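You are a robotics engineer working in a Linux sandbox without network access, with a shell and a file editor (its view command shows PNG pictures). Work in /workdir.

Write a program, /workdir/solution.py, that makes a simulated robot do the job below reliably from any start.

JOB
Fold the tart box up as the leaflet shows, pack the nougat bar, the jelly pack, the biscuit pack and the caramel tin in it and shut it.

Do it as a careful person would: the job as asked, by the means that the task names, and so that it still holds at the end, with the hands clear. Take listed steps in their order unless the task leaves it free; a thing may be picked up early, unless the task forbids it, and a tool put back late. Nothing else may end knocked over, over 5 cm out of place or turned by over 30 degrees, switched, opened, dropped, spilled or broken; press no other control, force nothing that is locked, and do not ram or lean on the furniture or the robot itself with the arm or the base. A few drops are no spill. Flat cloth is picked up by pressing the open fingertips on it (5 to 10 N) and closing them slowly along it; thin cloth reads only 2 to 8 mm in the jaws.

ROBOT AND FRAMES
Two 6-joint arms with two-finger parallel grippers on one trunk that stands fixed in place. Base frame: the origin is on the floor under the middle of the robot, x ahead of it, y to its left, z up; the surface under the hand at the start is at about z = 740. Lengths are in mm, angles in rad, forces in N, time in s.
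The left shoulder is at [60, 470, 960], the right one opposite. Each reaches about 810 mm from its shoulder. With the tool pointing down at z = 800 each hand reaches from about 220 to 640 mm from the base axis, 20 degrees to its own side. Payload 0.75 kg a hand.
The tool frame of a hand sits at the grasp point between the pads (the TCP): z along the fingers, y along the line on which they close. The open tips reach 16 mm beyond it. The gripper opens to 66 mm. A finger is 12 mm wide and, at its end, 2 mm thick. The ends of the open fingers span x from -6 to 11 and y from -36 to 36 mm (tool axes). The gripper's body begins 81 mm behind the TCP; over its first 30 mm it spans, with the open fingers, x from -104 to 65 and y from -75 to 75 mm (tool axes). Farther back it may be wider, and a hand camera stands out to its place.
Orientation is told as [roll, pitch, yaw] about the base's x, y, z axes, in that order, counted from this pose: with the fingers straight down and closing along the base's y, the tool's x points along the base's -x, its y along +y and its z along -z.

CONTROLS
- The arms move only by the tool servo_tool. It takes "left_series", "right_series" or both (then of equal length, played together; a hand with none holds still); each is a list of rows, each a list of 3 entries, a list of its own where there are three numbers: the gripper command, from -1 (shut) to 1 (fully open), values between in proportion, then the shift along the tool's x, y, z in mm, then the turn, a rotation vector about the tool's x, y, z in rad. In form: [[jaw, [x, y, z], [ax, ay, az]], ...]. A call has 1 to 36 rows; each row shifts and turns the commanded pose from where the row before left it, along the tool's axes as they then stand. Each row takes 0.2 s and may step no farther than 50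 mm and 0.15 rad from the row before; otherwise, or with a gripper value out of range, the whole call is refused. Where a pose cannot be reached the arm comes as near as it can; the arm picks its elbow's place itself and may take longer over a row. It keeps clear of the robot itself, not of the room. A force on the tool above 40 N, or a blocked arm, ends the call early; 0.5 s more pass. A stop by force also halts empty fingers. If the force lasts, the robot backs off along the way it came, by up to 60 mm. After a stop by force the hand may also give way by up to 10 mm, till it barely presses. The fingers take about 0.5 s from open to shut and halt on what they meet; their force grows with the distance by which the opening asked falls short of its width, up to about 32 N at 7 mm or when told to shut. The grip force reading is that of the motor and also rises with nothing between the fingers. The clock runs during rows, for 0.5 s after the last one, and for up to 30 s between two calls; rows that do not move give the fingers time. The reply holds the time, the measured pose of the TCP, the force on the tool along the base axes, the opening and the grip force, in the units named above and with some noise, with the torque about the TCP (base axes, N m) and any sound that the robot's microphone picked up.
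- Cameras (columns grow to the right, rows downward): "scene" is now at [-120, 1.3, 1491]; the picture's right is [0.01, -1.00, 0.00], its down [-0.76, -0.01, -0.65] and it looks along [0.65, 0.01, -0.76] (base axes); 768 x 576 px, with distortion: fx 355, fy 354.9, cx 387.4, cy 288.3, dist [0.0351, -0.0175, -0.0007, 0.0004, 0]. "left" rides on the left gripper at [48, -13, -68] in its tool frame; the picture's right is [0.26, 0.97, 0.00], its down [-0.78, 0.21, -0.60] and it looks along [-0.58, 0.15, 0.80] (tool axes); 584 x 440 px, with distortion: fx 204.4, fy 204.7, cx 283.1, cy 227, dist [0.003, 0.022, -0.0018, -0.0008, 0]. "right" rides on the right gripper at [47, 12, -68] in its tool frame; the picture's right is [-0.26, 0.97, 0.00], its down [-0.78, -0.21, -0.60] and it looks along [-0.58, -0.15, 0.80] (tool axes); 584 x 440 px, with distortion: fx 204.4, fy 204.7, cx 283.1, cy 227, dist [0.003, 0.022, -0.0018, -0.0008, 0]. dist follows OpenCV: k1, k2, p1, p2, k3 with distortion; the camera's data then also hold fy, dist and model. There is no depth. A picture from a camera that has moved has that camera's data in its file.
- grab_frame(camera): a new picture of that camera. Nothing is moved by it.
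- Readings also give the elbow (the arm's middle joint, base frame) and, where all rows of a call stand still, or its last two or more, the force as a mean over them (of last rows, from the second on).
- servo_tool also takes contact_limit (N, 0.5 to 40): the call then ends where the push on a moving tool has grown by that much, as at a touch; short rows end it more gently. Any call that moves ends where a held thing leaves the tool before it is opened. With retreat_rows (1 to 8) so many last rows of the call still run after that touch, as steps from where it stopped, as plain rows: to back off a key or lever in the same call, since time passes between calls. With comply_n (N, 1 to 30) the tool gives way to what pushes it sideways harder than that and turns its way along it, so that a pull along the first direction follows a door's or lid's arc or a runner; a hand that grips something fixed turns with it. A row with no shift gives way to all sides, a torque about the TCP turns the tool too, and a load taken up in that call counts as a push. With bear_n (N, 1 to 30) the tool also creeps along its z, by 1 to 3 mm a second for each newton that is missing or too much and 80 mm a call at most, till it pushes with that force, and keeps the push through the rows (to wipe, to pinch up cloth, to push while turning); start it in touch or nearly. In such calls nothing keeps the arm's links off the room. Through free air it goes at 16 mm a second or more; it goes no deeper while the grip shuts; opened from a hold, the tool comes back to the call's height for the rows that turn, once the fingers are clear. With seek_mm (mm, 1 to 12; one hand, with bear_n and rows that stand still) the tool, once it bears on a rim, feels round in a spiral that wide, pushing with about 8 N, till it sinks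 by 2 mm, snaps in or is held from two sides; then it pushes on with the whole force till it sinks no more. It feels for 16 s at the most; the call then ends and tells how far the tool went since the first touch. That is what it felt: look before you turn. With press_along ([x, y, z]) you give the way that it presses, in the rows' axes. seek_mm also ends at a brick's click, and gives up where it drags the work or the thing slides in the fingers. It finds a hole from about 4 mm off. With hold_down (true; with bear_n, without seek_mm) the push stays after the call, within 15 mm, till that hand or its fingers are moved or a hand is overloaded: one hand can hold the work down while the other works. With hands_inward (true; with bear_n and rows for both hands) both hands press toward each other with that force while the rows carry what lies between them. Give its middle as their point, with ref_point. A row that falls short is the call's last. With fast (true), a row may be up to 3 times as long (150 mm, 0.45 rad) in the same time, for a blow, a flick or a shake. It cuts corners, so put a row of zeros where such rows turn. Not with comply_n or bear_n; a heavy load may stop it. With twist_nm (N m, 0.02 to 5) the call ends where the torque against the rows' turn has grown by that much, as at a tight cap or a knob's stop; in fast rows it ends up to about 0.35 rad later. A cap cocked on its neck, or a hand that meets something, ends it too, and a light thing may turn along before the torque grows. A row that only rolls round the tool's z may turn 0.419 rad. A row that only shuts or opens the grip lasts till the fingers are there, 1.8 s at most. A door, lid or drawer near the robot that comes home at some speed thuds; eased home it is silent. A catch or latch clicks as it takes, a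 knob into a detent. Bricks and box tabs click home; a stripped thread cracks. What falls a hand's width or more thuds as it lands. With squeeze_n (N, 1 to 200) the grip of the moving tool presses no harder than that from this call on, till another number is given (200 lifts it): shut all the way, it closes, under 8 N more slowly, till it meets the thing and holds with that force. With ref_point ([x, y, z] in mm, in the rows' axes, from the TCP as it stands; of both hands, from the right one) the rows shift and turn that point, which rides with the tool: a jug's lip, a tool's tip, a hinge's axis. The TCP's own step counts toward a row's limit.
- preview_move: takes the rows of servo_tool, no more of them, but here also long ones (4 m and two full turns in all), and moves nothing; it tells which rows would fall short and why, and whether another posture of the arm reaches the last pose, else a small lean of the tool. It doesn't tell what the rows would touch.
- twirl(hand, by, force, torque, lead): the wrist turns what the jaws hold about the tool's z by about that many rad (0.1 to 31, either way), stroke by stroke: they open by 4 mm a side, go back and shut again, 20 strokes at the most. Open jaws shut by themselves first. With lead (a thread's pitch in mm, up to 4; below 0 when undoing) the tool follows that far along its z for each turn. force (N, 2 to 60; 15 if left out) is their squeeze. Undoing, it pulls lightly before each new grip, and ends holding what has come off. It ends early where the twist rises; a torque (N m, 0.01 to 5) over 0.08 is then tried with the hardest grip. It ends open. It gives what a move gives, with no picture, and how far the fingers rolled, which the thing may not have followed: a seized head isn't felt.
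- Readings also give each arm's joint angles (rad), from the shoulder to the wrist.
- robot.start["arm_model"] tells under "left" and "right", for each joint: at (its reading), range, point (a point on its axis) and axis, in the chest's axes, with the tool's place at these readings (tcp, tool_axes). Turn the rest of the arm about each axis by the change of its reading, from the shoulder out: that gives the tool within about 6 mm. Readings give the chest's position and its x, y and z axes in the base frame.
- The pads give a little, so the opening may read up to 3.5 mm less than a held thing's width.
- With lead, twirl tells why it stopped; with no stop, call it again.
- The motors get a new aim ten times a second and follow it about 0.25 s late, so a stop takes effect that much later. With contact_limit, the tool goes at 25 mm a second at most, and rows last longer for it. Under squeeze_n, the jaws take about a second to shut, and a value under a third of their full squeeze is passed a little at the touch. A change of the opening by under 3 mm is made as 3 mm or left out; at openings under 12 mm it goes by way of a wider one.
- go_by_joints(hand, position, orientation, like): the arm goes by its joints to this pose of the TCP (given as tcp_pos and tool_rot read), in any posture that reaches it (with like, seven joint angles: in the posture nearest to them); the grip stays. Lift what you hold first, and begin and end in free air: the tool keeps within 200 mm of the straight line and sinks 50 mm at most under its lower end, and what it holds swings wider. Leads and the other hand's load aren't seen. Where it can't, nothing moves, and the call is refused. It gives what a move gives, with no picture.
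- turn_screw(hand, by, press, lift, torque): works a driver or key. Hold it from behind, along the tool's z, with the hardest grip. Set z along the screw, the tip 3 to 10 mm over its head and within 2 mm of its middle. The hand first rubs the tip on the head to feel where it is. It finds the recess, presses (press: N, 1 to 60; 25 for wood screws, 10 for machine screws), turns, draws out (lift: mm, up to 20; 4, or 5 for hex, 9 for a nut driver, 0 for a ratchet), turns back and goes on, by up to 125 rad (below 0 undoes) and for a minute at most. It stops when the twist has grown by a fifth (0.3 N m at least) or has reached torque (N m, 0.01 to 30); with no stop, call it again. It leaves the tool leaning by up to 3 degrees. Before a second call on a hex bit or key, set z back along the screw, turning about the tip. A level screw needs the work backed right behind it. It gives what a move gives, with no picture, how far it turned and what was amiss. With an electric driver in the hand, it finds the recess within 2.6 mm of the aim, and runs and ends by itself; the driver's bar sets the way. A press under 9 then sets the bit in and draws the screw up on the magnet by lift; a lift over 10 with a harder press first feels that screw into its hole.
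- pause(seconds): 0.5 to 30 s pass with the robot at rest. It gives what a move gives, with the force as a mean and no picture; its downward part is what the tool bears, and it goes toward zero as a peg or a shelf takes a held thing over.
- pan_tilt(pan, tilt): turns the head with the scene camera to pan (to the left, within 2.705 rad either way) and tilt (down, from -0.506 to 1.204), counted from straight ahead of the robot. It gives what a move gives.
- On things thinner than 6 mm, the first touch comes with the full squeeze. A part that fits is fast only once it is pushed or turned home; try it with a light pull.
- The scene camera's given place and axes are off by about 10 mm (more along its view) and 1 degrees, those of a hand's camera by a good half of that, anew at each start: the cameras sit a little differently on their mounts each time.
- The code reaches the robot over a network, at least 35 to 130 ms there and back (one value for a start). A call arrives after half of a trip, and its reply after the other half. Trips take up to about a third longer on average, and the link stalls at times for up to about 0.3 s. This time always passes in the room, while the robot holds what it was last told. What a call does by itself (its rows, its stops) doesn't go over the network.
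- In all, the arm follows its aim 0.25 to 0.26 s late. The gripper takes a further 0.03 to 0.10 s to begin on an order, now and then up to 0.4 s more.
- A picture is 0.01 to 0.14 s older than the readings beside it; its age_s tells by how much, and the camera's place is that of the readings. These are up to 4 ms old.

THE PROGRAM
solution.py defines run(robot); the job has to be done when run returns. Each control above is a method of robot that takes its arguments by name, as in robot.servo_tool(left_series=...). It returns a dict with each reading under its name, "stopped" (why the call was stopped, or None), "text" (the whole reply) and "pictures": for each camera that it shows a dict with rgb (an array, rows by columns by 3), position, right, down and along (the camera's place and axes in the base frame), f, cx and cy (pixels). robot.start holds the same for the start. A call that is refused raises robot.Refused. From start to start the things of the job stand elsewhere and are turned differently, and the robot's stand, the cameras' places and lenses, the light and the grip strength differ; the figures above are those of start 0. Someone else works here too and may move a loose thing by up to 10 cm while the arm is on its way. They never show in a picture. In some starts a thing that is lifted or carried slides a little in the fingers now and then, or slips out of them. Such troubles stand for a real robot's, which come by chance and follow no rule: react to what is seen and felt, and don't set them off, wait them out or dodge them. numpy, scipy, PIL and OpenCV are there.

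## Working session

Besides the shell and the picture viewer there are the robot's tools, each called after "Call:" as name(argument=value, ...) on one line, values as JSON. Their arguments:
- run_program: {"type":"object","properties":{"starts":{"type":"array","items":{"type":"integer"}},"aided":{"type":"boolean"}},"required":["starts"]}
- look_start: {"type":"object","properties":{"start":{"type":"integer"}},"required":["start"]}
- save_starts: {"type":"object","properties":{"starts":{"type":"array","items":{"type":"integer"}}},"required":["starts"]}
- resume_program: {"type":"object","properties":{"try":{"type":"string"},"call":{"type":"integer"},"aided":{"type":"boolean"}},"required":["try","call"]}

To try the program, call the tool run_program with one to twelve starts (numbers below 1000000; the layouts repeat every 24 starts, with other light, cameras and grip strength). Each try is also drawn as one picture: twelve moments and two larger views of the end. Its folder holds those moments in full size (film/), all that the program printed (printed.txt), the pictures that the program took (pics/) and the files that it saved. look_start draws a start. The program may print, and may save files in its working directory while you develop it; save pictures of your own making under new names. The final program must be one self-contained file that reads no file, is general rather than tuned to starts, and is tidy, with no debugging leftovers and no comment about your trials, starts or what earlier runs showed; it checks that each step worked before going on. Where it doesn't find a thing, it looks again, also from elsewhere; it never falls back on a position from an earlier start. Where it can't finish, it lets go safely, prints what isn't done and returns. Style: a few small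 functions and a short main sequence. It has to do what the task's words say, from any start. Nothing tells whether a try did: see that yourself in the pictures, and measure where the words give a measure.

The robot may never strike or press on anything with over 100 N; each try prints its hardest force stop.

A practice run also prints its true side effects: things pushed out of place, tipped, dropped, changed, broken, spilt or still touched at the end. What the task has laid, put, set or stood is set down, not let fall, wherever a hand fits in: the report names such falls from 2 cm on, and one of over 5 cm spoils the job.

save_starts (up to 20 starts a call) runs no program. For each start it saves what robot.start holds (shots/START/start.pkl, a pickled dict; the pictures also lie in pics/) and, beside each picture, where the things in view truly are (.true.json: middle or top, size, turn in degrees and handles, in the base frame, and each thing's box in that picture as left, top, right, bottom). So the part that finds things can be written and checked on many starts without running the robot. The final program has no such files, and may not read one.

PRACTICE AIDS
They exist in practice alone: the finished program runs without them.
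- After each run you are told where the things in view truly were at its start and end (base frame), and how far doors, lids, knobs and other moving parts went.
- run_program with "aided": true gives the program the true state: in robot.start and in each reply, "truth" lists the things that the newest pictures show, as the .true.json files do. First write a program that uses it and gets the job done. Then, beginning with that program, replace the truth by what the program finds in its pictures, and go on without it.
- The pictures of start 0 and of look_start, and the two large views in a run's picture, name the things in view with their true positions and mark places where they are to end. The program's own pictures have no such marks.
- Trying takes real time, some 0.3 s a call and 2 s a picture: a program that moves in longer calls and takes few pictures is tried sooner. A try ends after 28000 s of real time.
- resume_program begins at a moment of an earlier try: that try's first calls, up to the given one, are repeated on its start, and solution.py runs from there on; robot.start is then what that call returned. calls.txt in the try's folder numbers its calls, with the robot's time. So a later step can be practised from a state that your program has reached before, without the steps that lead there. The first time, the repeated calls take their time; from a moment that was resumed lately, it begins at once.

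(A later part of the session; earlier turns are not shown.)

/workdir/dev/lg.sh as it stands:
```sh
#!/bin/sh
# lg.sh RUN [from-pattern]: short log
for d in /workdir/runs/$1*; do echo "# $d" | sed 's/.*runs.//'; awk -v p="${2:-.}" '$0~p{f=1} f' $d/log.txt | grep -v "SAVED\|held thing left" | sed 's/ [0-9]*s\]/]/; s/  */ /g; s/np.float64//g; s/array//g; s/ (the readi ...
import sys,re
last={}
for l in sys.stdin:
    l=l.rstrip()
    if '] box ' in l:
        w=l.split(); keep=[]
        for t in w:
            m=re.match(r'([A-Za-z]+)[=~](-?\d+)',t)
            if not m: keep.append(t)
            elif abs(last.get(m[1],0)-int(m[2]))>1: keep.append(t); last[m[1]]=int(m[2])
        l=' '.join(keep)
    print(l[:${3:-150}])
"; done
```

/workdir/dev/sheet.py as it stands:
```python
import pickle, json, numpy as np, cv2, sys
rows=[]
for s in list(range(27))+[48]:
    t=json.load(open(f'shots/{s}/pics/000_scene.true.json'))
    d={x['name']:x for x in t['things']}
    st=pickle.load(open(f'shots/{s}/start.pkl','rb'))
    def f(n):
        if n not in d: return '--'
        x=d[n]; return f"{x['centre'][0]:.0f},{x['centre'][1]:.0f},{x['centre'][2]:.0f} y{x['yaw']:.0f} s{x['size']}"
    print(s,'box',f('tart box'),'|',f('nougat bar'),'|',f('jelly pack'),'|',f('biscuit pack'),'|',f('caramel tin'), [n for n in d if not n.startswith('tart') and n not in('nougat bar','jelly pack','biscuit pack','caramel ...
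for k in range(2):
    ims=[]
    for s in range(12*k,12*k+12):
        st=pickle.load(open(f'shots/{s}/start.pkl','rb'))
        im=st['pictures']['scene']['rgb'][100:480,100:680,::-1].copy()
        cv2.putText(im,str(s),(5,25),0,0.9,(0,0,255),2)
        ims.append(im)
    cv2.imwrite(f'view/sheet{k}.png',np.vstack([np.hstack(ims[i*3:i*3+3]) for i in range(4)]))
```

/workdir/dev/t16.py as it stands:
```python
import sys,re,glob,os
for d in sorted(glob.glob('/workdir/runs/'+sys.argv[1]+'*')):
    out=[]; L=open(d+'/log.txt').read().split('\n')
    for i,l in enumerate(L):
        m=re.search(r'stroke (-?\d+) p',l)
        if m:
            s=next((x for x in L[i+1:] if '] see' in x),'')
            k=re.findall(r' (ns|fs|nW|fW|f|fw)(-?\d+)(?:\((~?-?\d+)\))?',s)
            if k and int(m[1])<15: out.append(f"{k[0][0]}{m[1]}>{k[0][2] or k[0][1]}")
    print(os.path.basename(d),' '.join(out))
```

Call:
run_program(starts=[98,99,100,102,103,110,112,113], aided=true)

```text
start 98: the program ran to its end; ended at 1374 s after 639 calls; force stops 1, the hardest at 40 N; side effects: none; picture: runs/141_start98/film.png
truly, at the start (base frame, mm): tart box middle [452.0, 146.0, 741.0], turned 163.0 degrees; nougat bar middle [346.0, 442.0, 749.0], turned -114.0 degrees; tart box inside top [451.0, 144.0, 743.0], turned 163.0 degrees; jelly pack middle [517.0, 403.0, 749.0], turned 106.0 degrees; biscuit pack middle [440.0, -291.0, 749.0], turned -106.0 degrees; caramel tin middle [543.0, -436.0, 749.0], turned 107.0 degrees; tart box right lid wing middle [287.0, -47.0, 741.0], turned to 0.0 degrees (shut 90.0, open 0.0); tart box right front ear middle [378.0, 291.0, 741.0], turned to -0.0 degrees (shut 90.0, open 0.0); tart box front wall middle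 [485.0, 258.0, 741.0], turned to -0.0 degrees (shut 90.0, open 0.0); tart box wall top middle [494.0, 286.0, 741.0], turned to -0.0 degrees (shut 90.0, open 0.0); tart box inner wall middle [502.0, 313.0, 741.0], turned to 0.0 degrees (shut 90.0, open 0.0); tart box lid middle [386.0, -74.0, 741.0], turned to 0.0 degrees (shut 90.0, open 0.0); tart box lid flap middle [355.0, -176.0, 741.0], turned to 0.0 degrees (shut 90.0, open 0.0); tart box right side middle [344.0, 178.0, 741.0], turned to 0.0 degrees (shut 90.0, open 0.0); tart box right back ear middle [311.0, 66.0, 741.0], turned to 0.0 degrees (shut 90.0, open 0.0); tart box back wall middle [418.0, 34.0, 741.0], turned to -0.0 degrees (shut 90.0, open 0.0)
truly, at the end (base frame, mm): tart box wall top middle [414.0, 157.0, 793.0], turned to 80.2 degrees (shut 90.0, open 0.0); tart box front wall middle [414.0, 161.0, 767.0], turned to 89.5 degrees (shut 90.0, open 0.0); tart box inner wall middle [413.0, 153.0, 769.0], turned to 98.9 degrees (shut 90.0, open 0.0); tart box lid flap middle [413.0, 149.0, 767.0], turned to 85.8 degrees (shut 90.0, open 0.0)
truly, parts that move: tart box right lid wing turns from 90 (shut) to 0 (open) degrees: 0 at the start, 0 to 153.4 on the way, 90.6 at the end; tart box right front ear turns from 90 (shut) to 0 (open) degrees: -0 at the start, -31.2 to 145.5 on the way, 89.6 at the end; tart box front wall turns from 90 (shut) to 0 (open) degrees: -0 at the start, -0.1 to 90.5 on the way, 89.5 at the end; tart box wall top turns from 90 (shut) to 0 (open) degrees: -0 at the start, -0 to 97.3 on the way, 80.2 at the end; tart box inner wall turns from 90 (shut) to 0 (open) degrees: 0 at the start, -0.1 to 109.9 on the way, 98.9 at the end; tart box lid turns from 90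 (shut) to 0 (open) degrees: 0 at the start, -1 to 94 on the way, 94 at the end; tart box lid flap turns from 90 (shut) to 0 (open) degrees: 0 at the start, 0 to 145.5 on the way, 85.8 at the end; tart box right side turns from 90 (shut) to 0 (open) degrees: 0 at the start, 0 to 147.5 on the way, 89.6 at the end

start 99: the program ran to its end; ended at 1305 s after 597 calls; force stops 0; side effects: none; picture: runs/141_start99/film.png
truly, at the start (base frame, mm): tart box middle [469.0, -102.0, 741.0], turned 23.0 degrees; nougat bar middle [428.0, 348.0, 749.0], turned -46.0 degrees; tart box inside top [469.0, -101.0, 743.0], turned 23.0 degrees; jelly pack middle [639.0, 118.0, 749.0], turned 105.0 degrees; biscuit pack middle [348.0, -394.0, 749.0], turned 114.0 degrees; caramel tin middle [661.0, -319.0, 749.0], turned -85.0 degrees; tart box left lid wing middle [285.0, 73.0, 741.0], turned to 0.0 degrees (shut 90.0, open 0.0); tart box left back ear middle [321.0, -38.0, 741.0], turned to 0.0 degrees (shut 90.0, open 0.0); tart box left front ear middle [412.0, -254.0, 741.0], turned to -0.0 degrees (shut 90.0, open 0.0); tart box lid middle [381.0, 109.0, 741.0], turned to 0.0 degrees (shut 90.0, open 0.0); tart box left side middle [366.0, -146.0, 741.0], turned to 0.0 degrees (shut 90.0, open 0.0); tart box back wall middle [424.0, 6.0, 741.0], turned to -0.0 degrees (shut 90.0, open 0.0); tart box lid flap middle [339.0, 208.0, 741.0], turned to 0.0 degrees (shut 90.0, open 0.0); tart box front wall middle [515.0, -210.0, 741.0], turned to -0.0 degrees (shut 90.0, open 0.0); tart box wall top middle [526.0, -237.0, 741.0], turned to -0.0 degrees (shut 90.0, open 0.0); tart box inner wall middle [537.0, -263.0, 741.0], turned to 0.0 degrees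 (shut 90.0, open 0.0)
truly, at the end (base frame, mm): tart box middle [421.0, -86.0, 741.0], turned 6.0 degrees; nougat bar middle [432.0, -50.0, 752.0], turned -83.0 degrees; tart box inside top [421.0, -85.0, 743.0], turned 6.0 degrees; jelly pack middle [377.0, -48.0, 752.0], turned 96.0 degrees; biscuit pack middle [385.0, -129.0, 752.0], turned -85.0 degrees; caramel tin middle [461.0, -131.0, 752.0], turned -3.0 degrees; tart box left front ear middle [373.0, -180.0, 767.0], turned to 89.6 degrees (shut 90.0, open 0.0); tart box wall top middle [430.0, -174.0, 792.0], turned to 92.3 degrees (shut 90.0, open 0.0); tart box front wall middle [431.0, -178.0, 767.0], turned to 89.5 degrees (shut 90.0, open 0.0); tart box inner wall middle [430.0, -171.0, 767.0], turned to 86.9 degrees (shut 90.0, open 0.0); tart box lid flap middle [430.0, -166.0, 765.0], turned to 85.2 degrees (shut 90.0, open 0.0)
truly, parts that move: tart box left lid wing turns from 90 (shut) to 0 (open) degrees: 0 at the start, 0 to 152 on the way, 90.2 at the end; tart box left back ear turns from 90 (shut) to 0 (open) degrees: 0 at the start, -37.8 to 151 on the way, 89.4 at the end; tart box left front ear turns from 90 (shut) to 0 (open) degrees: -0 at the start, -37.9 to 147.1 on the way, 89.6 at the end; tart box lid turns from 90 (shut) to 0 (open) degrees: 0 at the start, -1.6 to 94.5 on the way, 94.5 at the end; tart box left side turns from 90 (shut) to 0 (open) degrees: 0 at the start, 0 to 149.1 on the way, 89.6 at the end; tart box back wall turns from 90 (shut) to 0 (open) degrees: -0 at the start, -0.2 to 90.5 on the way, 87.5 at the end; tart box lid flap turns from 90 (shut) to 0 (open) degrees: 0 at the start, 0 to 145.2 on the way, 85.2 at the end; tart box front wall turns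 from 90 (shut) to 0 (open) degrees: -0 at the start, -0.1 to 90.6 on the way, 89.5 at the end

start 100: the program ran to its end; ended at 1490 s after 795 calls; force stops 0; side effects: none; picture: runs/141_start100/film.png
truly, at the start (base frame, mm): tart box middle [409.0, -28.0, 741.0], turned 17.0 degrees; nougat bar middle [403.0, 474.0, 749.0], turned 122.0 degrees; tart box inside top [408.0, -26.0, 743.0], turned 17.0 degrees; jelly pack middle [504.0, 400.0, 749.0], turned -31.0 degrees; biscuit pack middle [449.0, -349.0, 749.0], turned 43.0 degrees; caramel tin middle [296.0, -332.0, 749.0], turned -113.0 degrees; tart box lid middle [341.0, 191.0, 741.0], turned to 0.0 degrees (shut 90.0, open 0.0); tart box right lid wing middle [437.0, 225.0, 741.0], turned to 0.0 degrees (shut 90.0, open 0.0); tart box back wall middle [374.0, 84.0, 741.0], turned to -0.0 degrees (shut 90.0, open 0.0); tart box right back ear middle [481.0, 117.0, 741.0], turned to 0.0 degrees (shut 90.0, open 0.0); tart box lid flap middle [309.0, 294.0, 741.0], turned to 0.0 degrees (shut 90.0, open 0.0); tart box left lid wing middle [243.0, 165.0, 741.0], turned to 0.0 degrees (shut 90.0, open 0.0); tart box left back ear middle [267.0, 51.0, 741.0], turned to 0.0 degrees (shut 90.0, open 0.0); tart box right side middle [516.0, 6.0, 741.0], turned to 0.0 degrees (shut 90.0, open 0.0); tart box left side middle [301.0, -61.0, 741.0], turned to 0.0 degrees (shut 90.0, open 0.0); tart box left front ear middle [336.0, -173.0, 741.0], turned to -0.0 degrees (shut 90.0, open 0.0)
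truly, at the end (base frame, mm): tart box middle [424.0, -80.0, 741.0], turned 5.0 degrees; nougat bar middle [436.0, -39.0, 752.0], turned 95.0 degrees; tart box inside top [423.0, -78.0, 743.0], turned 5.0 degrees; jelly pack middle [381.0, -37.0, 752.0], turned -85.0 degrees; biscuit pack middle [388.0, -125.0, 752.0], turned 95.0 degrees; caramel tin middle [465.0, -125.0, 752.0], turned -39.0 degrees; tart box left front ear middle [374.0, -173.0, 767.0], turned to 89.6 degrees (shut 90.0, open 0.0); tart box wall top middle [431.0, -168.0, 793.0], turned to 86.3 degrees (shut 90.0, open 0.0); tart box front wall middle [432.0, -171.0, 767.0], turned to 89.4 degrees (shut 90.0, open 0.0); tart box inner wall middle [431.0, -164.0, 768.0], turned to 92.9 degrees (shut 90.0, open 0.0); tart box lid flap middle [431.0, -160.0, 765.0], turned to 85.4 degrees (shut 90.0, open 0.0); tart box right front ear middle [488.0, -163.0, 767.0], turned to 89.6 degrees (shut 90.0, open 0.0)
truly, parts that move: tart box lid turns from 90 (shut) to 0 (open) degrees: 0 at the start, -0.8 to 94.4 on the way, 94.4 at the end; tart box right lid wing turns from 90 (shut) to 0 (open) degrees: 0 at the start, 0 to 157 on the way, 92.8 at the end; tart box back wall turns from 90 (shut) to 0 (open) degrees: -0 at the start, -0.1 to 90.5 on the way, 87.6 at the end; tart box right back ear turns from 90 (shut) to 0 (open) degrees: 0 at the start, -72.4 to 156.1 on the way, 89.9 at the end; tart box lid flap turns from 90 (shut) to 0 (open) degrees: 0 at the start, 0 to 136.6 on the way, 85.4 at the end; tart box left lid wing turns from 90 (shut) to 0 (open) degrees: 0 at the start, 0 to 153.3 on the way, 90.8 at the end; tart box left back ear turns from 90 (shut) to 0 (open) degrees: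 0 at the start, -27.9 to 149.5 on the way, 89.4 at the end; tart box right side turns from 90 (shut) to 0 (open) degrees: 0 at the start, 0 to 159 on the way, 89.6 at the end

start 102: the program ran to its end; ended at 1274 s after 601 calls; force stops 1, the hardest at 40 N; side effects: none; picture: runs/141_start102/film.png
truly, at the start (base frame, mm): tart box middle [479.0, -74.0, 741.0], turned 15.0 degrees; nougat bar middle [313.0, 328.0, 749.0], turned -83.0 degrees; tart box inside top [479.0, -72.0, 743.0], turned 15.0 degrees; jelly pack middle [400.0, 358.0, 749.0], turned -10.0 degrees; biscuit pack middle [451.0, -483.0, 749.0], turned 154.0 degrees; caramel tin middle [445.0, -345.0, 749.0], turned 5.0 degrees; tart box left lid wing middle [319.0, 124.0, 741.0], turned to 0.0 degrees (shut 90.0, open 0.0); tart box left back ear middle [340.0, 10.0, 741.0], turned to 0.0 degrees (shut 90.0, open 0.0); tart box left front ear middle [402.0, -216.0, 741.0], turned to -0.0 degrees (shut 90.0, open 0.0); tart box lid middle [419.0, 148.0, 741.0], turned to 0.0 degrees (shut 90.0, open 0.0); tart box inner wall middle [525.0, -242.0, 741.0], turned to 0.0 degrees (shut 90.0, open 0.0); tart box back wall middle [448.0, 40.0, 741.0], turned to -0.0 degrees (shut 90.0, open 0.0); tart box wall top middle [518.0, -215.0, 741.0], turned to -0.0 degrees (shut 90.0, open 0.0); tart box front wall middle [510.0, -187.0, 741.0], turned to -0.0 degrees (shut 90.0, open 0.0); tart box lid flap middle [390.0, 251.0, 741.0], turned to 0.0 degrees (shut 90.0, open 0.0); tart box left side middle [371.0, -103.0, 741.0], turned to 0.0 degrees (shut 90.0, open 0.0)
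truly, at the end (base frame, mm): tart box middle [406.0, -90.0, 741.0], turned 3.0 degrees; nougat bar middle [417.0, -48.0, 752.0], turned -87.0 degrees; tart box inside top [405.0, -88.0, 743.0], turned 3.0 degrees; jelly pack middle [364.0, -50.0, 752.0], turned -85.0 degrees; biscuit pack middle [368.0, -128.0, 752.0], turned -85.0 degrees; caramel tin middle [445.0, -135.0, 752.0], turned 81.0 degrees; tart box left front ear middle [353.0, -181.0, 767.0], turned to 89.6 degrees (shut 90.0, open 0.0); tart box wall top middle [410.0, -178.0, 793.0], turned to 88.2 degrees (shut 90.0, open 0.0); tart box front wall middle [411.0, -182.0, 767.0], turned to 89.4 degrees (shut 90.0, open 0.0); tart box inner wall middle [410.0, -174.0, 768.0], turned to 91.0 degrees (shut 90.0, open 0.0); tart box lid flap middle [410.0, -170.0, 766.0], turned to 85.6 degrees (shut 90.0, open 0.0)
truly, parts that move: tart box left lid wing turns from 90 (shut) to 0 (open) degrees: 0 at the start, 0 to 154.7 on the way, 91.6 at the end; tart box left back ear turns from 90 (shut) to 0 (open) degrees: 0 at the start, -40.1 to 153 on the way, 89.5 at the end; tart box left front ear turns from 90 (shut) to 0 (open) degrees: -0 at the start, -40.2 to 147.9 on the way, 89.6 at the end; tart box lid turns from 90 (shut) to 0 (open) degrees: 0 at the start, -0.8 to 94.3 on the way, 94.2 at the end; tart box inner wall turns from 90 (shut) to 0 (open) degrees: 0 at the start, 0 to 112.3 on the way, 91 at the end; tart box back wall turns from 90 (shut) to 0 (open) degrees: -0 at the start, -0 to 90.5 on the way, 87.5 at the end; tart box wall top turns from 90 (shut) to 0 (open) degrees: -0 at the start, -0 to 91.9 on the way, 88.2 at the end; tart box front wall turns from 90 (shut) to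 0 (open) degrees: -0 at the start, -0.1 to 90.5 on the way, 89.4 at the end

start 103: the program ran to its end; ended at 731 s after 393 calls; force stops 2, the hardest at 40 N; side effects: tart box lid is still touched; picture: runs/141_start103/film.png
truly, at the start (base frame, mm): tart box middle [447.0, -69.0, 741.0], turned 164.0 degrees; nougat bar middle [514.0, 347.0, 749.0], turned -58.0 degrees; tart box inside top [446.0, -70.0, 743.0], turned 164.0 degrees; jelly pack middle [620.0, 321.0, 749.0], turned -109.0 degrees; biscuit pack middle [566.0, -494.0, 749.0], turned -79.0 degrees; caramel tin middle [367.0, -515.0, 749.0], turned 131.0 degrees; tart box right front ear middle [372.0, 76.0, 741.0], turned to -0.0 degrees (shut 90.0, open 0.0); tart box right side middle [339.0, -37.0, 741.0], turned to -0.0 degrees (shut 90.0, open 0.0); tart box front wall middle [480.0, 44.0, 741.0], turned to -0.0 degrees (shut 90.0, open 0.0); tart box wall top middle [488.0, 72.0, 741.0], turned to -0.0 degrees (shut 90.0, open 0.0); tart box inner wall middle [496.0, 99.0, 741.0], turned to -0.0 degrees (shut 90.0, open 0.0); tart box right back ear middle [307.0, -149.0, 741.0], turned to 0.0 degrees (shut 90.0, open 0.0); tart box left front ear middle [587.0, 13.0, 741.0], turned to -0.0 degrees (shut 90.0, open 0.0); tart box right lid wing middle [284.0, -263.0, 741.0], turned to 0.0 degrees (shut 90.0, open 0.0); tart box back wall middle [414.0, -181.0, 741.0], turned to -0.0 degrees (shut 90.0, open 0.0); tart box left side middle [555.0, -100.0, 741.0], turned to 0.0 degrees (shut 90.0, open 0.0)
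truly, at the end (base frame, mm): tart box middle [432.0, 69.0, 742.0], turned 178.0 degrees; nougat bar middle [491.0, 372.0, 749.0], turned -56.0 degrees; tart box inside top [432.0, 68.0, 743.0], turned 178.0 degrees; jelly pack middle [490.0, 508.0, 749.0], turned -89.0 degrees; biscuit pack middle [485.0, -524.0, 749.0], turned -83.0 degrees; caramel tin middle [367.0, -515.0, 749.0], turned 131.0 degrees; tart box lid middle [423.0, -160.0, 741.0], turned to 0.0 degrees (shut 90.0, open 0.0); tart box back wall middle [427.0, -48.0, 741.0], turned to -0.0 degrees (shut 90.0, open 0.0); tart box right front ear middle [334.0, 185.0, 768.0], turned to -36.4 degrees (shut 90.0, open 0.0); tart box left back ear middle [522.0, -51.0, 766.0], turned to 0.1 degrees (shut 90.0, open 0.0); tart box left lid wing middle [525.0, -167.0, 742.0], turned to 0.2 degrees (shut 90.0, open 0.0); tart box right lid wing middle [321.0, -159.0, 742.0], turned to 0.2 degrees (shut 90.0, open 0.0); tart box right back ear middle [326.0, -38.0, 768.0], turned to -36.4 degrees (shut 90.0, open 0.0); tart box right side middle [347.0, 73.0, 767.0], turned to 93.7 degrees (shut 90.0, open 0.0); tart box front wall middle [436.0, 187.0, 742.0], turned to 0.1 degrees (shut 90.0, open 0.0); tart box wall top middle [437.0, 215.0, 742.0], turned to 0.5 degrees (shut 90.0, open 0.0)
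truly, parts that move: tart box right front ear turns from 90 (shut) to 0 (open) degrees: -0 at the start, -66.8 to -0 on the way, -36.4 at the end; tart box right side turns from 90 (shut) to 0 (open) degrees: -0 at the start, -0 to 157.3 on the way, 93.7 at the end; tart box front wall turns from 90 (shut) to 0 (open) degrees: -0 at the start, -0 to 0.2 on the way, 0.1 at the end; tart box wall top turns from 90 (shut) to 0 (open) degrees: -0 at the start, -0 to 0.6 on the way, 0.5 at the end; tart box inner wall turns from 90 (shut) to 0 (open) degrees: -0 at the start, -0 to -0 on the way, -0 at the end; tart box right back ear turns from 90 (shut) to 0 (open) degrees: 0 at the start, -66.8 to 0.1 on the way, -36.4 at the end; tart box left front ear turns from 90 (shut) to 0 (open) degrees: -0 at the start, -0 to -0 on the way, -0 at the end; tart box right lid wing turns from 90 (shut) to 0 (open) degrees: 0 at the start, 0 to 0.2 on the way, 0.2 at the end
FAILED 2 Failed('gave up')

start 110: the program ran to its end; ended at 1515 s after 803 calls; force stops 0; side effects: none; picture: runs/141_start110/film.png
truly, at the start (base frame, mm): tart box middle [488.0, 29.0, 741.0], turned 162.0 degrees; nougat bar middle [406.0, 351.0, 749.0], turned 85.0 degrees; tart box inside top [488.0, 28.0, 743.0], turned 162.0 degrees; jelly pack middle [526.0, 427.0, 749.0], turned -123.0 degrees; biscuit pack middle [336.0, -389.0, 749.0], turned 98.0 degrees; caramel tin middle [503.0, -398.0, 749.0], turned 138.0 degrees; tart box right front ear middle [417.0, 175.0, 741.0], turned to -0.0 degrees (shut 90.0, open 0.0); tart box right lid wing middle [321.0, -162.0, 741.0], turned to 0.0 degrees (shut 90.0, open 0.0); tart box right back ear middle [346.0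, -48.0, 742.0], turned to 0.0 degrees (shut 90.0, open 0.0); tart box wall top middle [532.0, 168.0, 741.0], turned to 0.0 degrees (shut 90.0, open 0.0); tart box lid middle [419.0, -189.0, 741.0], turned to 0.0 degrees (shut 90.0, open 0.0); tart box front wall middle [524.0, 141.0, 741.0], turned to 0.0 degrees (shut 90.0, open 0.0); tart box inner wall middle [541.0, 196.0, 741.0], turned to 0.0 degrees (shut 90.0, open 0.0); tart box right side middle [381.0, 63.0, 741.0], turned to -0.0 degrees (shut 90.0, open 0.0); tart box back wall middle [453.0, -83.0, 741.0], turned to -0.0 degrees (shut 90.0, open 0.0); tart box lid flap middle [386.0, -292.0, 741.0], turned to 0.0 degrees (shut 90.0, open 0.0)
truly, at the end (base frame, mm): tart box wall top middle [377.0, 169.0, 793.0], turned to 80.8 degrees (shut 90.0, open 0.0); tart box front wall middle [376.0, 172.0, 767.0], turned to 89.5 degrees (shut 90.0, open 0.0); tart box inner wall middle [377.0, 165.0, 768.0], turned to 98.3 degrees (shut 90.0, open 0.0); tart box lid flap middle [378.0, 161.0, 769.0], turned to 86.6 degrees (shut 90.0, open 0.0)
truly, parts that move: tart box right front ear turns from 90 (shut) to 0 (open) degrees: -0 at the start, -44.4 to 146.6 on the way, 89.6 at the end; tart box right lid wing turns from 90 (shut) to 0 (open) degrees: 0 at the start, 0 to 154.5 on the way, 91.6 at the end; tart box right back ear turns from 90 (shut) to 0 (open) degrees: 0 at the start, -44.4 to 154.3 on the way, 89.4 at the end; tart box wall top turns from 90 (shut) to 0 (open) degrees: 0 at the start, 0 to 97.2 on the way, 80.8 at the end; tart box lid turns from 90 (shut) to 0 (open) degrees: 0 at the start, -1 to 93.2 on the way, 93.2 at the end; tart box front wall turns from 90 (shut) to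 0 (open) degrees: 0 at the start, -0.1 to 90.5 on the way, 89.5 at the end; tart box inner wall turns from 90 (shut) to 0 (open) degrees: 0 at the start, 0 to 111 on the way, 98.3 at the end; tart box right side turns from 90 (shut) to 0 (open) degrees: -0 at the start, -0 to 150.7 on the way, 89.5 at the end

start 112: the program ran to its end; ended at 1638 s after 734 calls; force stops 0; side effects: none; picture: runs/141_start112/film.png
truly, at the start (base frame, mm): tart box middle [389.0, 23.0, 741.0], turned 153.0 degrees; nougat bar middle [311.0, 297.0, 749.0], turned -179.0 degrees; tart box inside top [388.0, 21.0, 743.0], turned 153.0 degrees; jelly pack middle [449.0, 378.0, 749.0], turned 36.0 degrees; biscuit pack middle [497.0, -487.0, 749.0], turned 60.0 degrees; caramel tin middle [501.0, -366.0, 749.0], turned -164.0 degrees; tart box back wall middle [336.0, -82.0, 741.0], turned to -0.0 degrees (shut 90.0, open 0.0); tart box lid middle [285.0, -182.0, 741.0], turned to 0.0 degrees (shut 90.0, open 0.0); tart box left back ear middle [436.0, -132.0, 741.0], turned to 0.0 degrees (shut 90.0, open 0.0); tart box left lid wing middle [374.0, -231.0, 741.0], turned to 0.0 degrees (shut 90.0, open 0.0); tart box right front ear middle [342.0, 178.0, 741.0], turned to -0.0 degrees (shut 90.0, open 0.0); tart box right lid wing middle [193.0, -139.0, 741.0], turned to 0.0 degrees (shut 90.0, open 0.0); tart box right back ear middle [236.0, -31.0, 741.0], turned to 0.0 degrees (shut 90.0, open 0.0); tart box right side middle [289.0, 74.0, 741.0], turned to 0.0 degrees (shut 90.0, open 0.0); tart box front wall middle [442.0, 127.0, 741.0], turned to -0.0 degrees (shut 90.0, open 0.0); tart box lid flap middle [236.0, -277.0, 741.0], turned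 to 0.0 degrees (shut 90.0, open 0.0)
truly, at the end (base frame, mm): tart box middle [491.0, 83.0, 741.0], turned -179.0 degrees; nougat bar middle [503.0, 120.0, 752.0], turned 91.0 degrees; tart box inside top [491.0, 82.0, 743.0], turned -179.0 degrees; jelly pack middle [447.0, 123.0, 752.0], turned -88.0 degrees; biscuit pack middle [452.0, 38.0, 752.0], turned 93.0 degrees; caramel tin middle [528.0, 43.0, 752.0], turned -130.0 degrees; tart box inner wall middle [488.0, 235.0, 780.0], turned to 49.7 degrees (shut 90.0, open 0.0); tart box lid flap middle [497.0, -195.0, 868.0], turned to 63.9 degrees (shut 90.0, open 0.0); tart box wall top middle [488.0, 228.0, 754.0], turned to 17.9 degrees (shut 90.0, open 0.0); tart box right front ear middle [431.0, 172.0, 768.0], turned to 86.4 degrees (shut 90.0, open 0.0); tart box front wall middle [488.0, 200.0, 747.0], turned to 12.1 degrees (shut 90.0, open 0.0); tart box right lid wing middle [413.0, -122.0, 814.0], turned to 89.3 degrees (shut 90.0, open 0.0)
truly, parts that move: tart box back wall turns from 90 (shut) to 0 (open) degrees: -0 at the start, -0.7 to 90.7 on the way, 4 at the end; tart box lid turns from 90 (shut) to 0 (open) degrees: 0 at the start, -1.9 to 91 on the way, 63 at the end; tart box left back ear turns from 90 (shut) to 0 (open) degrees: 0 at the start, -75.3 to 157.8 on the way, 93.6 at the end; tart box left lid wing turns from 90 (shut) to 0 (open) degrees: 0 at the start, 0 to 158.4 on the way, 93.8 at the end; tart box right front ear turns from 90 (shut) to 0 (open) degrees: -0 at the start, -46.2 to 147.3 on the way, 86.4 at the end; tart box right lid wing turns from 90 (shut) to 0 (open) degrees: 0 at the start, 0 to 153.9 on the way, 89.3 at the end; tart box right back ear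 turns from 90 (shut) to 0 (open) degrees: 0 at the start, -46.2 to 154.1 on the way, 91.4 at the end; tart box right side turns from 90 (shut) to 0 (open) degrees: 0 at the start, 0 to 151.2 on the way, 87.8 at the end
FAILED 7 Failed('gave up')

start 113: the program ran to its end; ended at 1333 s after 596 calls; force stops 0; side effects: none; picture: runs/141_start113/film.png
truly, at the start (base frame, mm): tart box middle [436.0, 80.0, 741.0], turned 152.0 degrees; nougat bar middle [411.0, 443.0, 749.0], turned 115.0 degrees; tart box inside top [435.0, 78.0, 743.0], turned 152.0 degrees; jelly pack middle [498.0, 456.0, 749.0], turned -27.0 degrees; biscuit pack middle [439.0, -395.0, 749.0], turned -100.0 degrees; caramel tin middle [547.0, -472.0, 749.0], turned 115.0 degrees; tart box right side middle [336.0, 132.0, 741.0], turned to 0.0 degrees (shut 90.0, open 0.0); tart box right front ear middle [391.0, 236.0, 741.0], turned to -0.0 degrees (shut 90.0, open 0.0); tart box front wall middle [490.0, 184.0, 741.0], turned to -0.0 degrees (shut 90.0, open 0.0); tart box wall top middle [504.0, 209.0, 741.0], turned to -0.0 degrees (shut 90.0, open 0.0); tart box inner wall middle [517.0, 235.0, 741.0], turned to -0.0 degrees (shut 90.0, open 0.0); tart box right back ear middle [282.0, 29.0, 741.0], turned to 0.0 degrees (shut 90.0, open 0.0); tart box back wall middle [381.0, -24.0, 741.0], turned to -0.0 degrees (shut 90.0, open 0.0); tart box left side middle [535.0, 28.0, 741.0], turned to 0.0 degrees (shut 90.0, open 0.0); tart box left front ear middle [589.0, 132.0, 741.0], turned to -0.0 degrees (shut 90.0, open 0.0); tart box right lid wing middle [237.0, -79.0, 741.0], turned to 0.0 degrees (shut 90.0, open 0.0)
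truly, at the end (base frame, mm): tart box wall top middle [408.0, 173.0, 792.0], turned to 93.5 degrees (shut 90.0, open 0.0); tart box front wall middle [408.0, 177.0, 767.0], turned to 89.5 degrees (shut 90.0, open 0.0); tart box inner wall middle [408.0, 170.0, 767.0], turned to 85.6 degrees (shut 90.0, open 0.0); tart box lid flap middle [407.0, 165.0, 765.0], turned to 85.3 degrees (shut 90.0, open 0.0)
truly, parts that move: tart box right side turns from 90 (shut) to 0 (open) degrees: 0 at the start, 0 to 149.6 on the way, 89.7 at the end; tart box right front ear turns from 90 (shut) to 0 (open) degrees: -0 at the start, -39.9 to 148 on the way, 89.6 at the end; tart box front wall turns from 90 (shut) to 0 (open) degrees: -0 at the start, -0.1 to 90.5 on the way, 89.5 at the end; tart box wall top turns from 90 (shut) to 0 (open) degrees: -0 at the start, -0 to 96.8 on the way, 93.5 at the end; tart box inner wall turns from 90 (shut) to 0 (open) degrees: -0 at the start, -0 to 111.2 on the way, 85.6 at the end; tart box right back ear turns from 90 (shut) to 0 (open) degrees: 0 at the start, -39.8 to 151.1 on the way, 89.6 at the end; tart box back wall turns from 90 (shut) to 0 (open) degrees: -0 at the start, -0.1 to 90.5 on the way, 87.7 at the end; tart box left side turns from 90 (shut) to 0 (open) degrees: 0 at the start, 0 to 160.3 on the way, 90.5 at the end
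```

```bash
cd /workdir; python3 dev/t16.py 141; for d in runs/141*; do echo -n "$(basename $d) blank: "; grep "\] blank" $d/log.txt | sed 's/.*\[ *//; s/\]//; s/\.[0-9]*//g; s/  */ /g' | tr '\n' ';'; echo; sh dev/lg.sh $(basename $d) . 150 | grep "PRINT\|FAILED"; done
```

```text
141_start100 ns0>1 ns1>17 fs0>13 fs13>27 fw0>32 nW0>2 nW2>2 nW2>2 nW2>8 nW14>30 fW0>0 fW6>7 fW13>27 f0>21
141_start102 ns0>-2 ns-2>17 fs0>15 fs12>33 fw0>33 nW0>1 nW1>2 nW2>22 fW0>11 f0>25
141_start103 ns0>~21 fs0>15 fs11>31
141_start110 ns0>~14 fs0>2 fs2>6 fs6>19 fw0>32 nW0>1 nW1>0 nW0>25 fW0>1 fW1>20 f0>20
141_start112 ns0>17 fs0>19 fw0>34 nW0>25 fw0>51 fw0>51
141_start113 ns0>~16 fs0>11 fs11>30 fw0>33 nW0>-1 nW-1>16 fW0>12 fW12>31 f0>21
141_start98 ns0>17 fs0>7 fs7>23 fw0>31 nW0>22 fW0>2 fW2>3 fW3>27 f0>23
141_start99 ns0>18 fs0>15 fw0>32 nW0>21 fW0>24 f0>24
141_start100 blank: 406 -27 107;429 -89 93;420 -86 91;
[196] PRINT While trying to lay_out_the_work: 12 tries to make room were not enough.
[719] PRINT While trying to pack the caramel tin: the caramel tin is not in the fingers.
141_start102 blank: 484 -66 106;423 -88 94 ;419 -86 92;
[135] PRINT While trying to raise the near side: stopped in row 3 (right hand): the force on the tool passed its limit at 40 N
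141_start103 blank: 448 -64 253;435 50 265;423 82 270;
[104] PRINT While trying to lay the blank square: stopped in row 7 (right hand): the force on the tool passed its limit at 40 N
[281] PRINT While trying to fold_the_sides_up: 3 tries to crease the near side were not enough.
[386] PRINT While trying to raise the near side: stopped in row 2 (left hand): the force on the tool passed its limit at 40 N
[393] PRINT While trying to fold_the_sides_up: 9 tries to raise the near side were not enough.
[393] FAILED Failed('gave up') []
141_start110 blank: 487 32 252;440 82 265 ;424 84 267;421 84 269 ;
[194] PRINT While trying to lay_out_the_work: 12 tries to make room were not enough.
141_start112 blank: 395 25 243;427 92 265;415 86 269;
[380] PRINT The front wall stands, but its two tabs were not heard to click.
[633] PRINT While trying to shut the lid: 3 tries to tuck the flap in were not enough.
[690] PRINT While trying to shut the lid: 3 tries to tuck the flap in were not enough.
[697] PRINT While trying to shut_the_lid: 2 tries to shut the lid were not enough.
[708] PRINT While trying to shut the lid: the right hand cannot reach [420. 88. 919.].
[727] PRINT While trying to shut the lid: the right hand cannot reach [419. 121. 839.].
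[734] PRINT While trying to shut_the_lid: 2 tries to shut the lid were not enough.
[734] FAILED Failed('gave up') []
141_start113 blank: 439 73 241;436 84 257;424 83 264 ;421 84 266;419 84 267;
141_start98 blank: 451 148 253;418 91 265;422 88 266;422 86 266;422 83 267;
[375] PRINT While trying to roll the front wall over: stopped in row 6 (right hand): the force on the tool passed its limit at 40 N
141_start99 blank: 464 -100 113 ;415 -89 98;430 -87 95;412 -88 93;423 -86 93 ;
```

```bash
cd /workdir; sh dev/lg.sh 141_start103 "fold_the_sides" 130 | grep -v "find\|grip\| e [lr]" | head -62; sh dev/lg.sh 141_start112 "roll_the" 130 | grep -v "find\|grip\| e [lr]" | head -24
```

```text
141_start103
[167] == fold_the_sides_up
[170] see 426 79 270
[172] pin -25.0 [ 2. 2. 26.] [1. 2. 0.]
[175] see 427 82 270
[181] stroke 0 p0 w62/g9 w60/g8 w57/g7
[185] see 427 80 270 ns25(~21)
[191] stroke 25 p0 w60/g8 w55/g8 w46/g4
[195] see 427 80 270 ns40(~36)
[202] stroke 40 p0 w52/g0 w30/g0 w10/g8 w2/g32
[206] see 429 80 270 ns75
[212] stroke 0 p3 w58/g6 w56/g9 w46/g0
[216] see 428 81 270 fs11(15)
[222] stroke 11 p2 w55/g6 w52/g7 w45/g5
[226] see 423 81 271 fs31
[233] stroke 31 p0 w53/g4 w37/g4 w14/g0 w2/g32
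[237] see 424 80 271 fs71
[242] see 422 79 271
[244] pin -21.0 [ 2. 4. 25.] [0. 1. 0.]
[247] see 425 81 271 ns72 fs72
[255] press near side 150 6 7/-59,25 9/-59,24
[258] see 423 78 271 ns35(88) nfe-29(-17) nbe14(-17)
[267] press near side 154 7 8/-57,23 9/-57,23
[270] see 423 78 271 ns34(90) nfe-44(-25) nbe6(-25)
[278] press near side 158 6 8/-57,21 10/-56,20
[281] see 423 78 271 ns37(94) nfe-49(-36) nbe16(-36)
[281] PRINT While trying to fold_the_sides_up: 3 tries to crease the near side were not enough.
[286] see 422 78 271 ns37(94) nfe-49(-36) nbe16(-36)
[288] pin -25.0 [ 6. 5. 28.] [2. 2. 0.]
[291] see 423 79 271 nfe-49(-36) nbe16(-36)
[298] stroke 37 p0 w53/g0 w33/g0 w8/g6 w2/g31
[302] see 423 77 271 ns37(94) nfe-48(-36) nbe16(-36)
[309] stroke 37 p0 w53/g0 w32/g0 w8/g5 w2/g32
[313] see 423 76 270 ns37(94) nfe-48(-36) nbe16(-36)
[320] stroke 37 p0 w51/g0 w31/g0 w7/g13 w2/g32
[324] see 423 76 270 ns37(94) nfe-48(-36) nbe16(-36)
[331] stroke 37 p0 w52/g0 w33/g0 w8/g6 w2/g32
[335] see 424 77 270 ns43(94) nfe-48(-36) nbe16(-36)
[342] stroke 43 p0 w52/g0 w29/g0 w9/g6 w2/g32
[346] see 425 76 270 ns46(94) nfe-48(-36) nbe16(-36)
[353] stroke 46 p0 w51/g1 w26/g0 w9/g5 w2/g32
[357] see 427 75 270 ns46(94) nfe-49(-36) nbe16(-36)
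[364] stroke 46 p0 w50/g2 w24/g0 w10/g5 w2/g29
[368] see 429 74 269 ns46(94) nfe-49(-36) nbe16(-36)
[375] stroke 46 p0 w53/g10 w29/g0 w8/g25 w2/g32
[379] see 429 74 269 ns46(94) nfe-50(-36) nbe16(-36)
[385] !! ['stopped in row 2 (left hand): the force on the tool passed its limit at 40 N
[386] stroke 46 p0 w52/g7 w26/g0 w9/g6
[386] PRINT While trying to raise the near side: stopped in row 2 (left hand): the force on the tool passed its limit at 40 N
[393] see 434 72 268 ns45(94) nfe-50(-36) nbe16(-36)
[393] PRINT While trying to fold_the_sides_up: 9 tries to raise the near side were not enough.
[393] FAILED Failed('gave up') []
141_start112
[295] == roll_the_front_wall
[300] see 417 86 269
[302] pin -22.0 [ 2. 4. 22.] [-0. -1. 0.]
[305] see 417 87 269 ns78 fs80
[311] stroke 0 p0 w58/g8 w53/g8 w52/g6
[318] see 417 86 269 fw34 iw10
[327] see 417 86 268 ns90 fs93
[344] see 417 86 269 fw88 iw85(109)
[353] see 417 86 269 fw88 iw85(108)
[362] see 417 86 269 fw88 iw85(107)
[371] see 417 86 269 fw88 iw85(107)
[380] see 417 86 269 fw88 iw85(106)
[380] PRINT The front wall stands, but its two tabs were not heard to click.
[380] == fold_the_wings_and_the_flap_up
[385] see 417 86 269 wt85(70) iw95(106)
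[387] pin -22.0 [ 4. -4. 21.] [ 1. -1. 0.]
[390] see 418 86 268 wt85(70) iw95(106)
[396] stroke 0 p0 w64/g6 w56/g8 w52/g6
[400] see 417 86 269 wt85(70) iw95(106) nW25
[406] stroke 25 p0 w56/g8 w50/g6 w30/g2
[410] see 415 90 269 E -2 4 0.5 iw95(64) nW55
[417] press near wing 154 5 4/-59,21 7/-59,20
[420] see 416 100 269 E -2 13 0.7 iw95(64) nW90
```

```bash
cd /workdir; for s in 100 110; do sh dev/lg.sh 141_start$s "lay_out" 130 | grep "slide\|PRINT\|141_" | head -16 | sed 's/\.[0-9]//g; s/  */ /g'; done
```

```text
141_start100
[41] slide jelly pack [500. 400. 152.] [490. 415.]
[54] slide biscuit pack [ 448. -350 40. ] [ 460. -380.]
[67] slide biscuit pack [ 452. -358 44. ] [ 460. -380.]
[80] slide biscuit pack [ 452. -361 44. ] [ 460. -380.]
[93] slide biscuit pack [ 455. -365. 44.] [ 460. -380.]
[106] slide biscuit pack [ 454 -364. 44. ] [ 460. -380.]
[119] slide biscuit pack [ 457 -372. 44. ] [ 460. -380.]
[132] slide biscuit pack [ 457 -372. 44. ] [ 460. -380.]
[145] slide biscuit pack [ 457 -372. 44. ] [ 460. -380.]
[158] slide biscuit pack [ 457 -372. 44. ] [ 460. -380.]
[171] slide biscuit pack [ 459. -374 44. ] [ 460. -380.]
[184] slide caramel tin [ 297 -336. 0. ] [ 370. -450.]
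[196] PRINT While trying to lay_out_the_work: 12 tries to make room were not enough.
[201] slide caramel tin [ 297 -336. 0. ] [ 370. -450.]
[719] PRINT While trying to pack the caramel tin: the caramel tin is not in the fingers.
141_start110
[39] slide nougat bar [403. 353 84. ] [400. 380.]
[52] slide caramel tin [ 508 -397. 0. ] [ 490. -415.]
[65] slide caramel tin [ 486 -412. 0. ] [ 490. -415.]
[78] slide caramel tin [ 491. -413. 0.] [ 490. -415.]
[91] slide caramel tin [ 491. -413. 0.] [ 490. -415.]
[104] slide caramel tin [ 495. -414 0. ] [ 490. -415.]
[117] slide caramel tin [ 491. -413. 0.] [ 490. -415.]
[130] slide caramel tin [ 491. -413. 0.] [ 490. -415.]
[143] slide caramel tin [ 491. -413. 0.] [ 490. -415.]
[156] slide caramel tin [ 495. -414 0. ] [ 490. -415.]
[169] slide caramel tin [ 496 -414 0. ] [ 490. -415.]
[182] slide caramel tin [ 496 -414 0. ] [ 490. -415.]
[194] PRINT While trying to lay_out_the_work: 12 tries to make room were not enough.
[199] slide caramel tin [ 495. -414 0. ] [ 490. -415.]
[212] slide caramel tin [ 493 -414 0. ] [ 490. -415.]
```

```bash
cd /workdir; cat dev/t11.py | head -30; cat dev/t14.py; cd dev; python3 t11.py 141_start103/look258
```

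```text
from sv import *
ims=[]
for f in sys.argv[1:]:
    d=load(files(f+'.pkl')[0]); P_=d['panels']; T=mk(d['pose'],d['angles']); b=mk(*d['before']); main.survey(b,d['vs'],P_); print(P_,b.pose-T.pose,[round(b[n]) for n in P_],[round(T[n]) for n in P_])
    for v in d['vs']:
        e=Evidence(v); ims+=[cropped(v,T,(560,360),other=b),cropped(v.copy_with(np.dstack([e.card*120+128]*3)),T,(560,360),overlay=False)]
        print(e.cover(T),e.cover(b))
sheet(ims,2)
from sv import *
from multiprocessing import Pool
def one(f):
    d=load(f); b=mk(*d['before']); P_=list(d['panels'])
    main.survey(b,d['vs'],P_)
    return d['f'],b.pose-d['pose'],[(SHORT[n],d['angles'][NAMES.index(n)],b[n]) for n in P_ if d['fresh'][NAMES.index(n)]],d['tilt']
fs=[f for p in sys.argv[1:] for f in files(p)]
with Pool(2) as p: R=p.map(one,fs)
for f,e,A,tilt in R:
    if abs(e[:2]).max()>3.5 or abs(e[2])>1.5 or any(abs(a-g)>8 for _,a,g in A): print(f,e.round(),' '.join(f"{n}{a:.0f}>{g:.0f}" for n,a,g in A if abs(a-g)>8),'tilt' if tilt else '',end='; ')
E=np.array([r[1] for r in R]); D=[abs(a-g) for r in R for _,a,g in r[2]]; print('\n',len(R),'rms',np.sqrt((E**2).mean(0)).round(2),'angles',np.percentile(D,[50,75,90]).round(1))
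('near side', 'near front ear', 'near back ear') [ 0.6 -0.9 -0. ] [34, -33, 1] [88, -17, -17]
10782.000000000002 10199.0
59863.0 63576.00000000001
```

```bash
cd /workdir; grep -n "def sheet" -A6 dev/sv.py dev/sheet.py | head -14; ls -lt view | head -3
```

```text
dev/sv.py:29:def sheet(ims,cols,labels=None):
dev/sv.py-30-    for im,l in zip(ims,labels or []): cv2.putText(im,l,(3,12),0,.42,(255,255,0),1)
dev/sv.py-31-    ims=ims+[ims[0]*0]*(-len(ims)%cols)
dev/sv.py-32-    if os.path.exists('/workdir/view/a.png'): os.remove('/workdir/view/a.png')
dev/sv.py-33-    cv2.imwrite('/workdir/view/a.png',np.vstack([np.hstack(ims[i:i+cols]) for i in range(0,len(ims),cols)])[...,::-1])
dev/sv.py-34-def files(pat): return sorted(glob.glob(f'/workdir/runs/{pat}'))
dev/sv.py-35-
total 10548
-rw-r--r-- 1 agent agent  554369 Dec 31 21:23 a.png
-rw-r--r-- 1 agent agent 1681415 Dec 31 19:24 b.png
```

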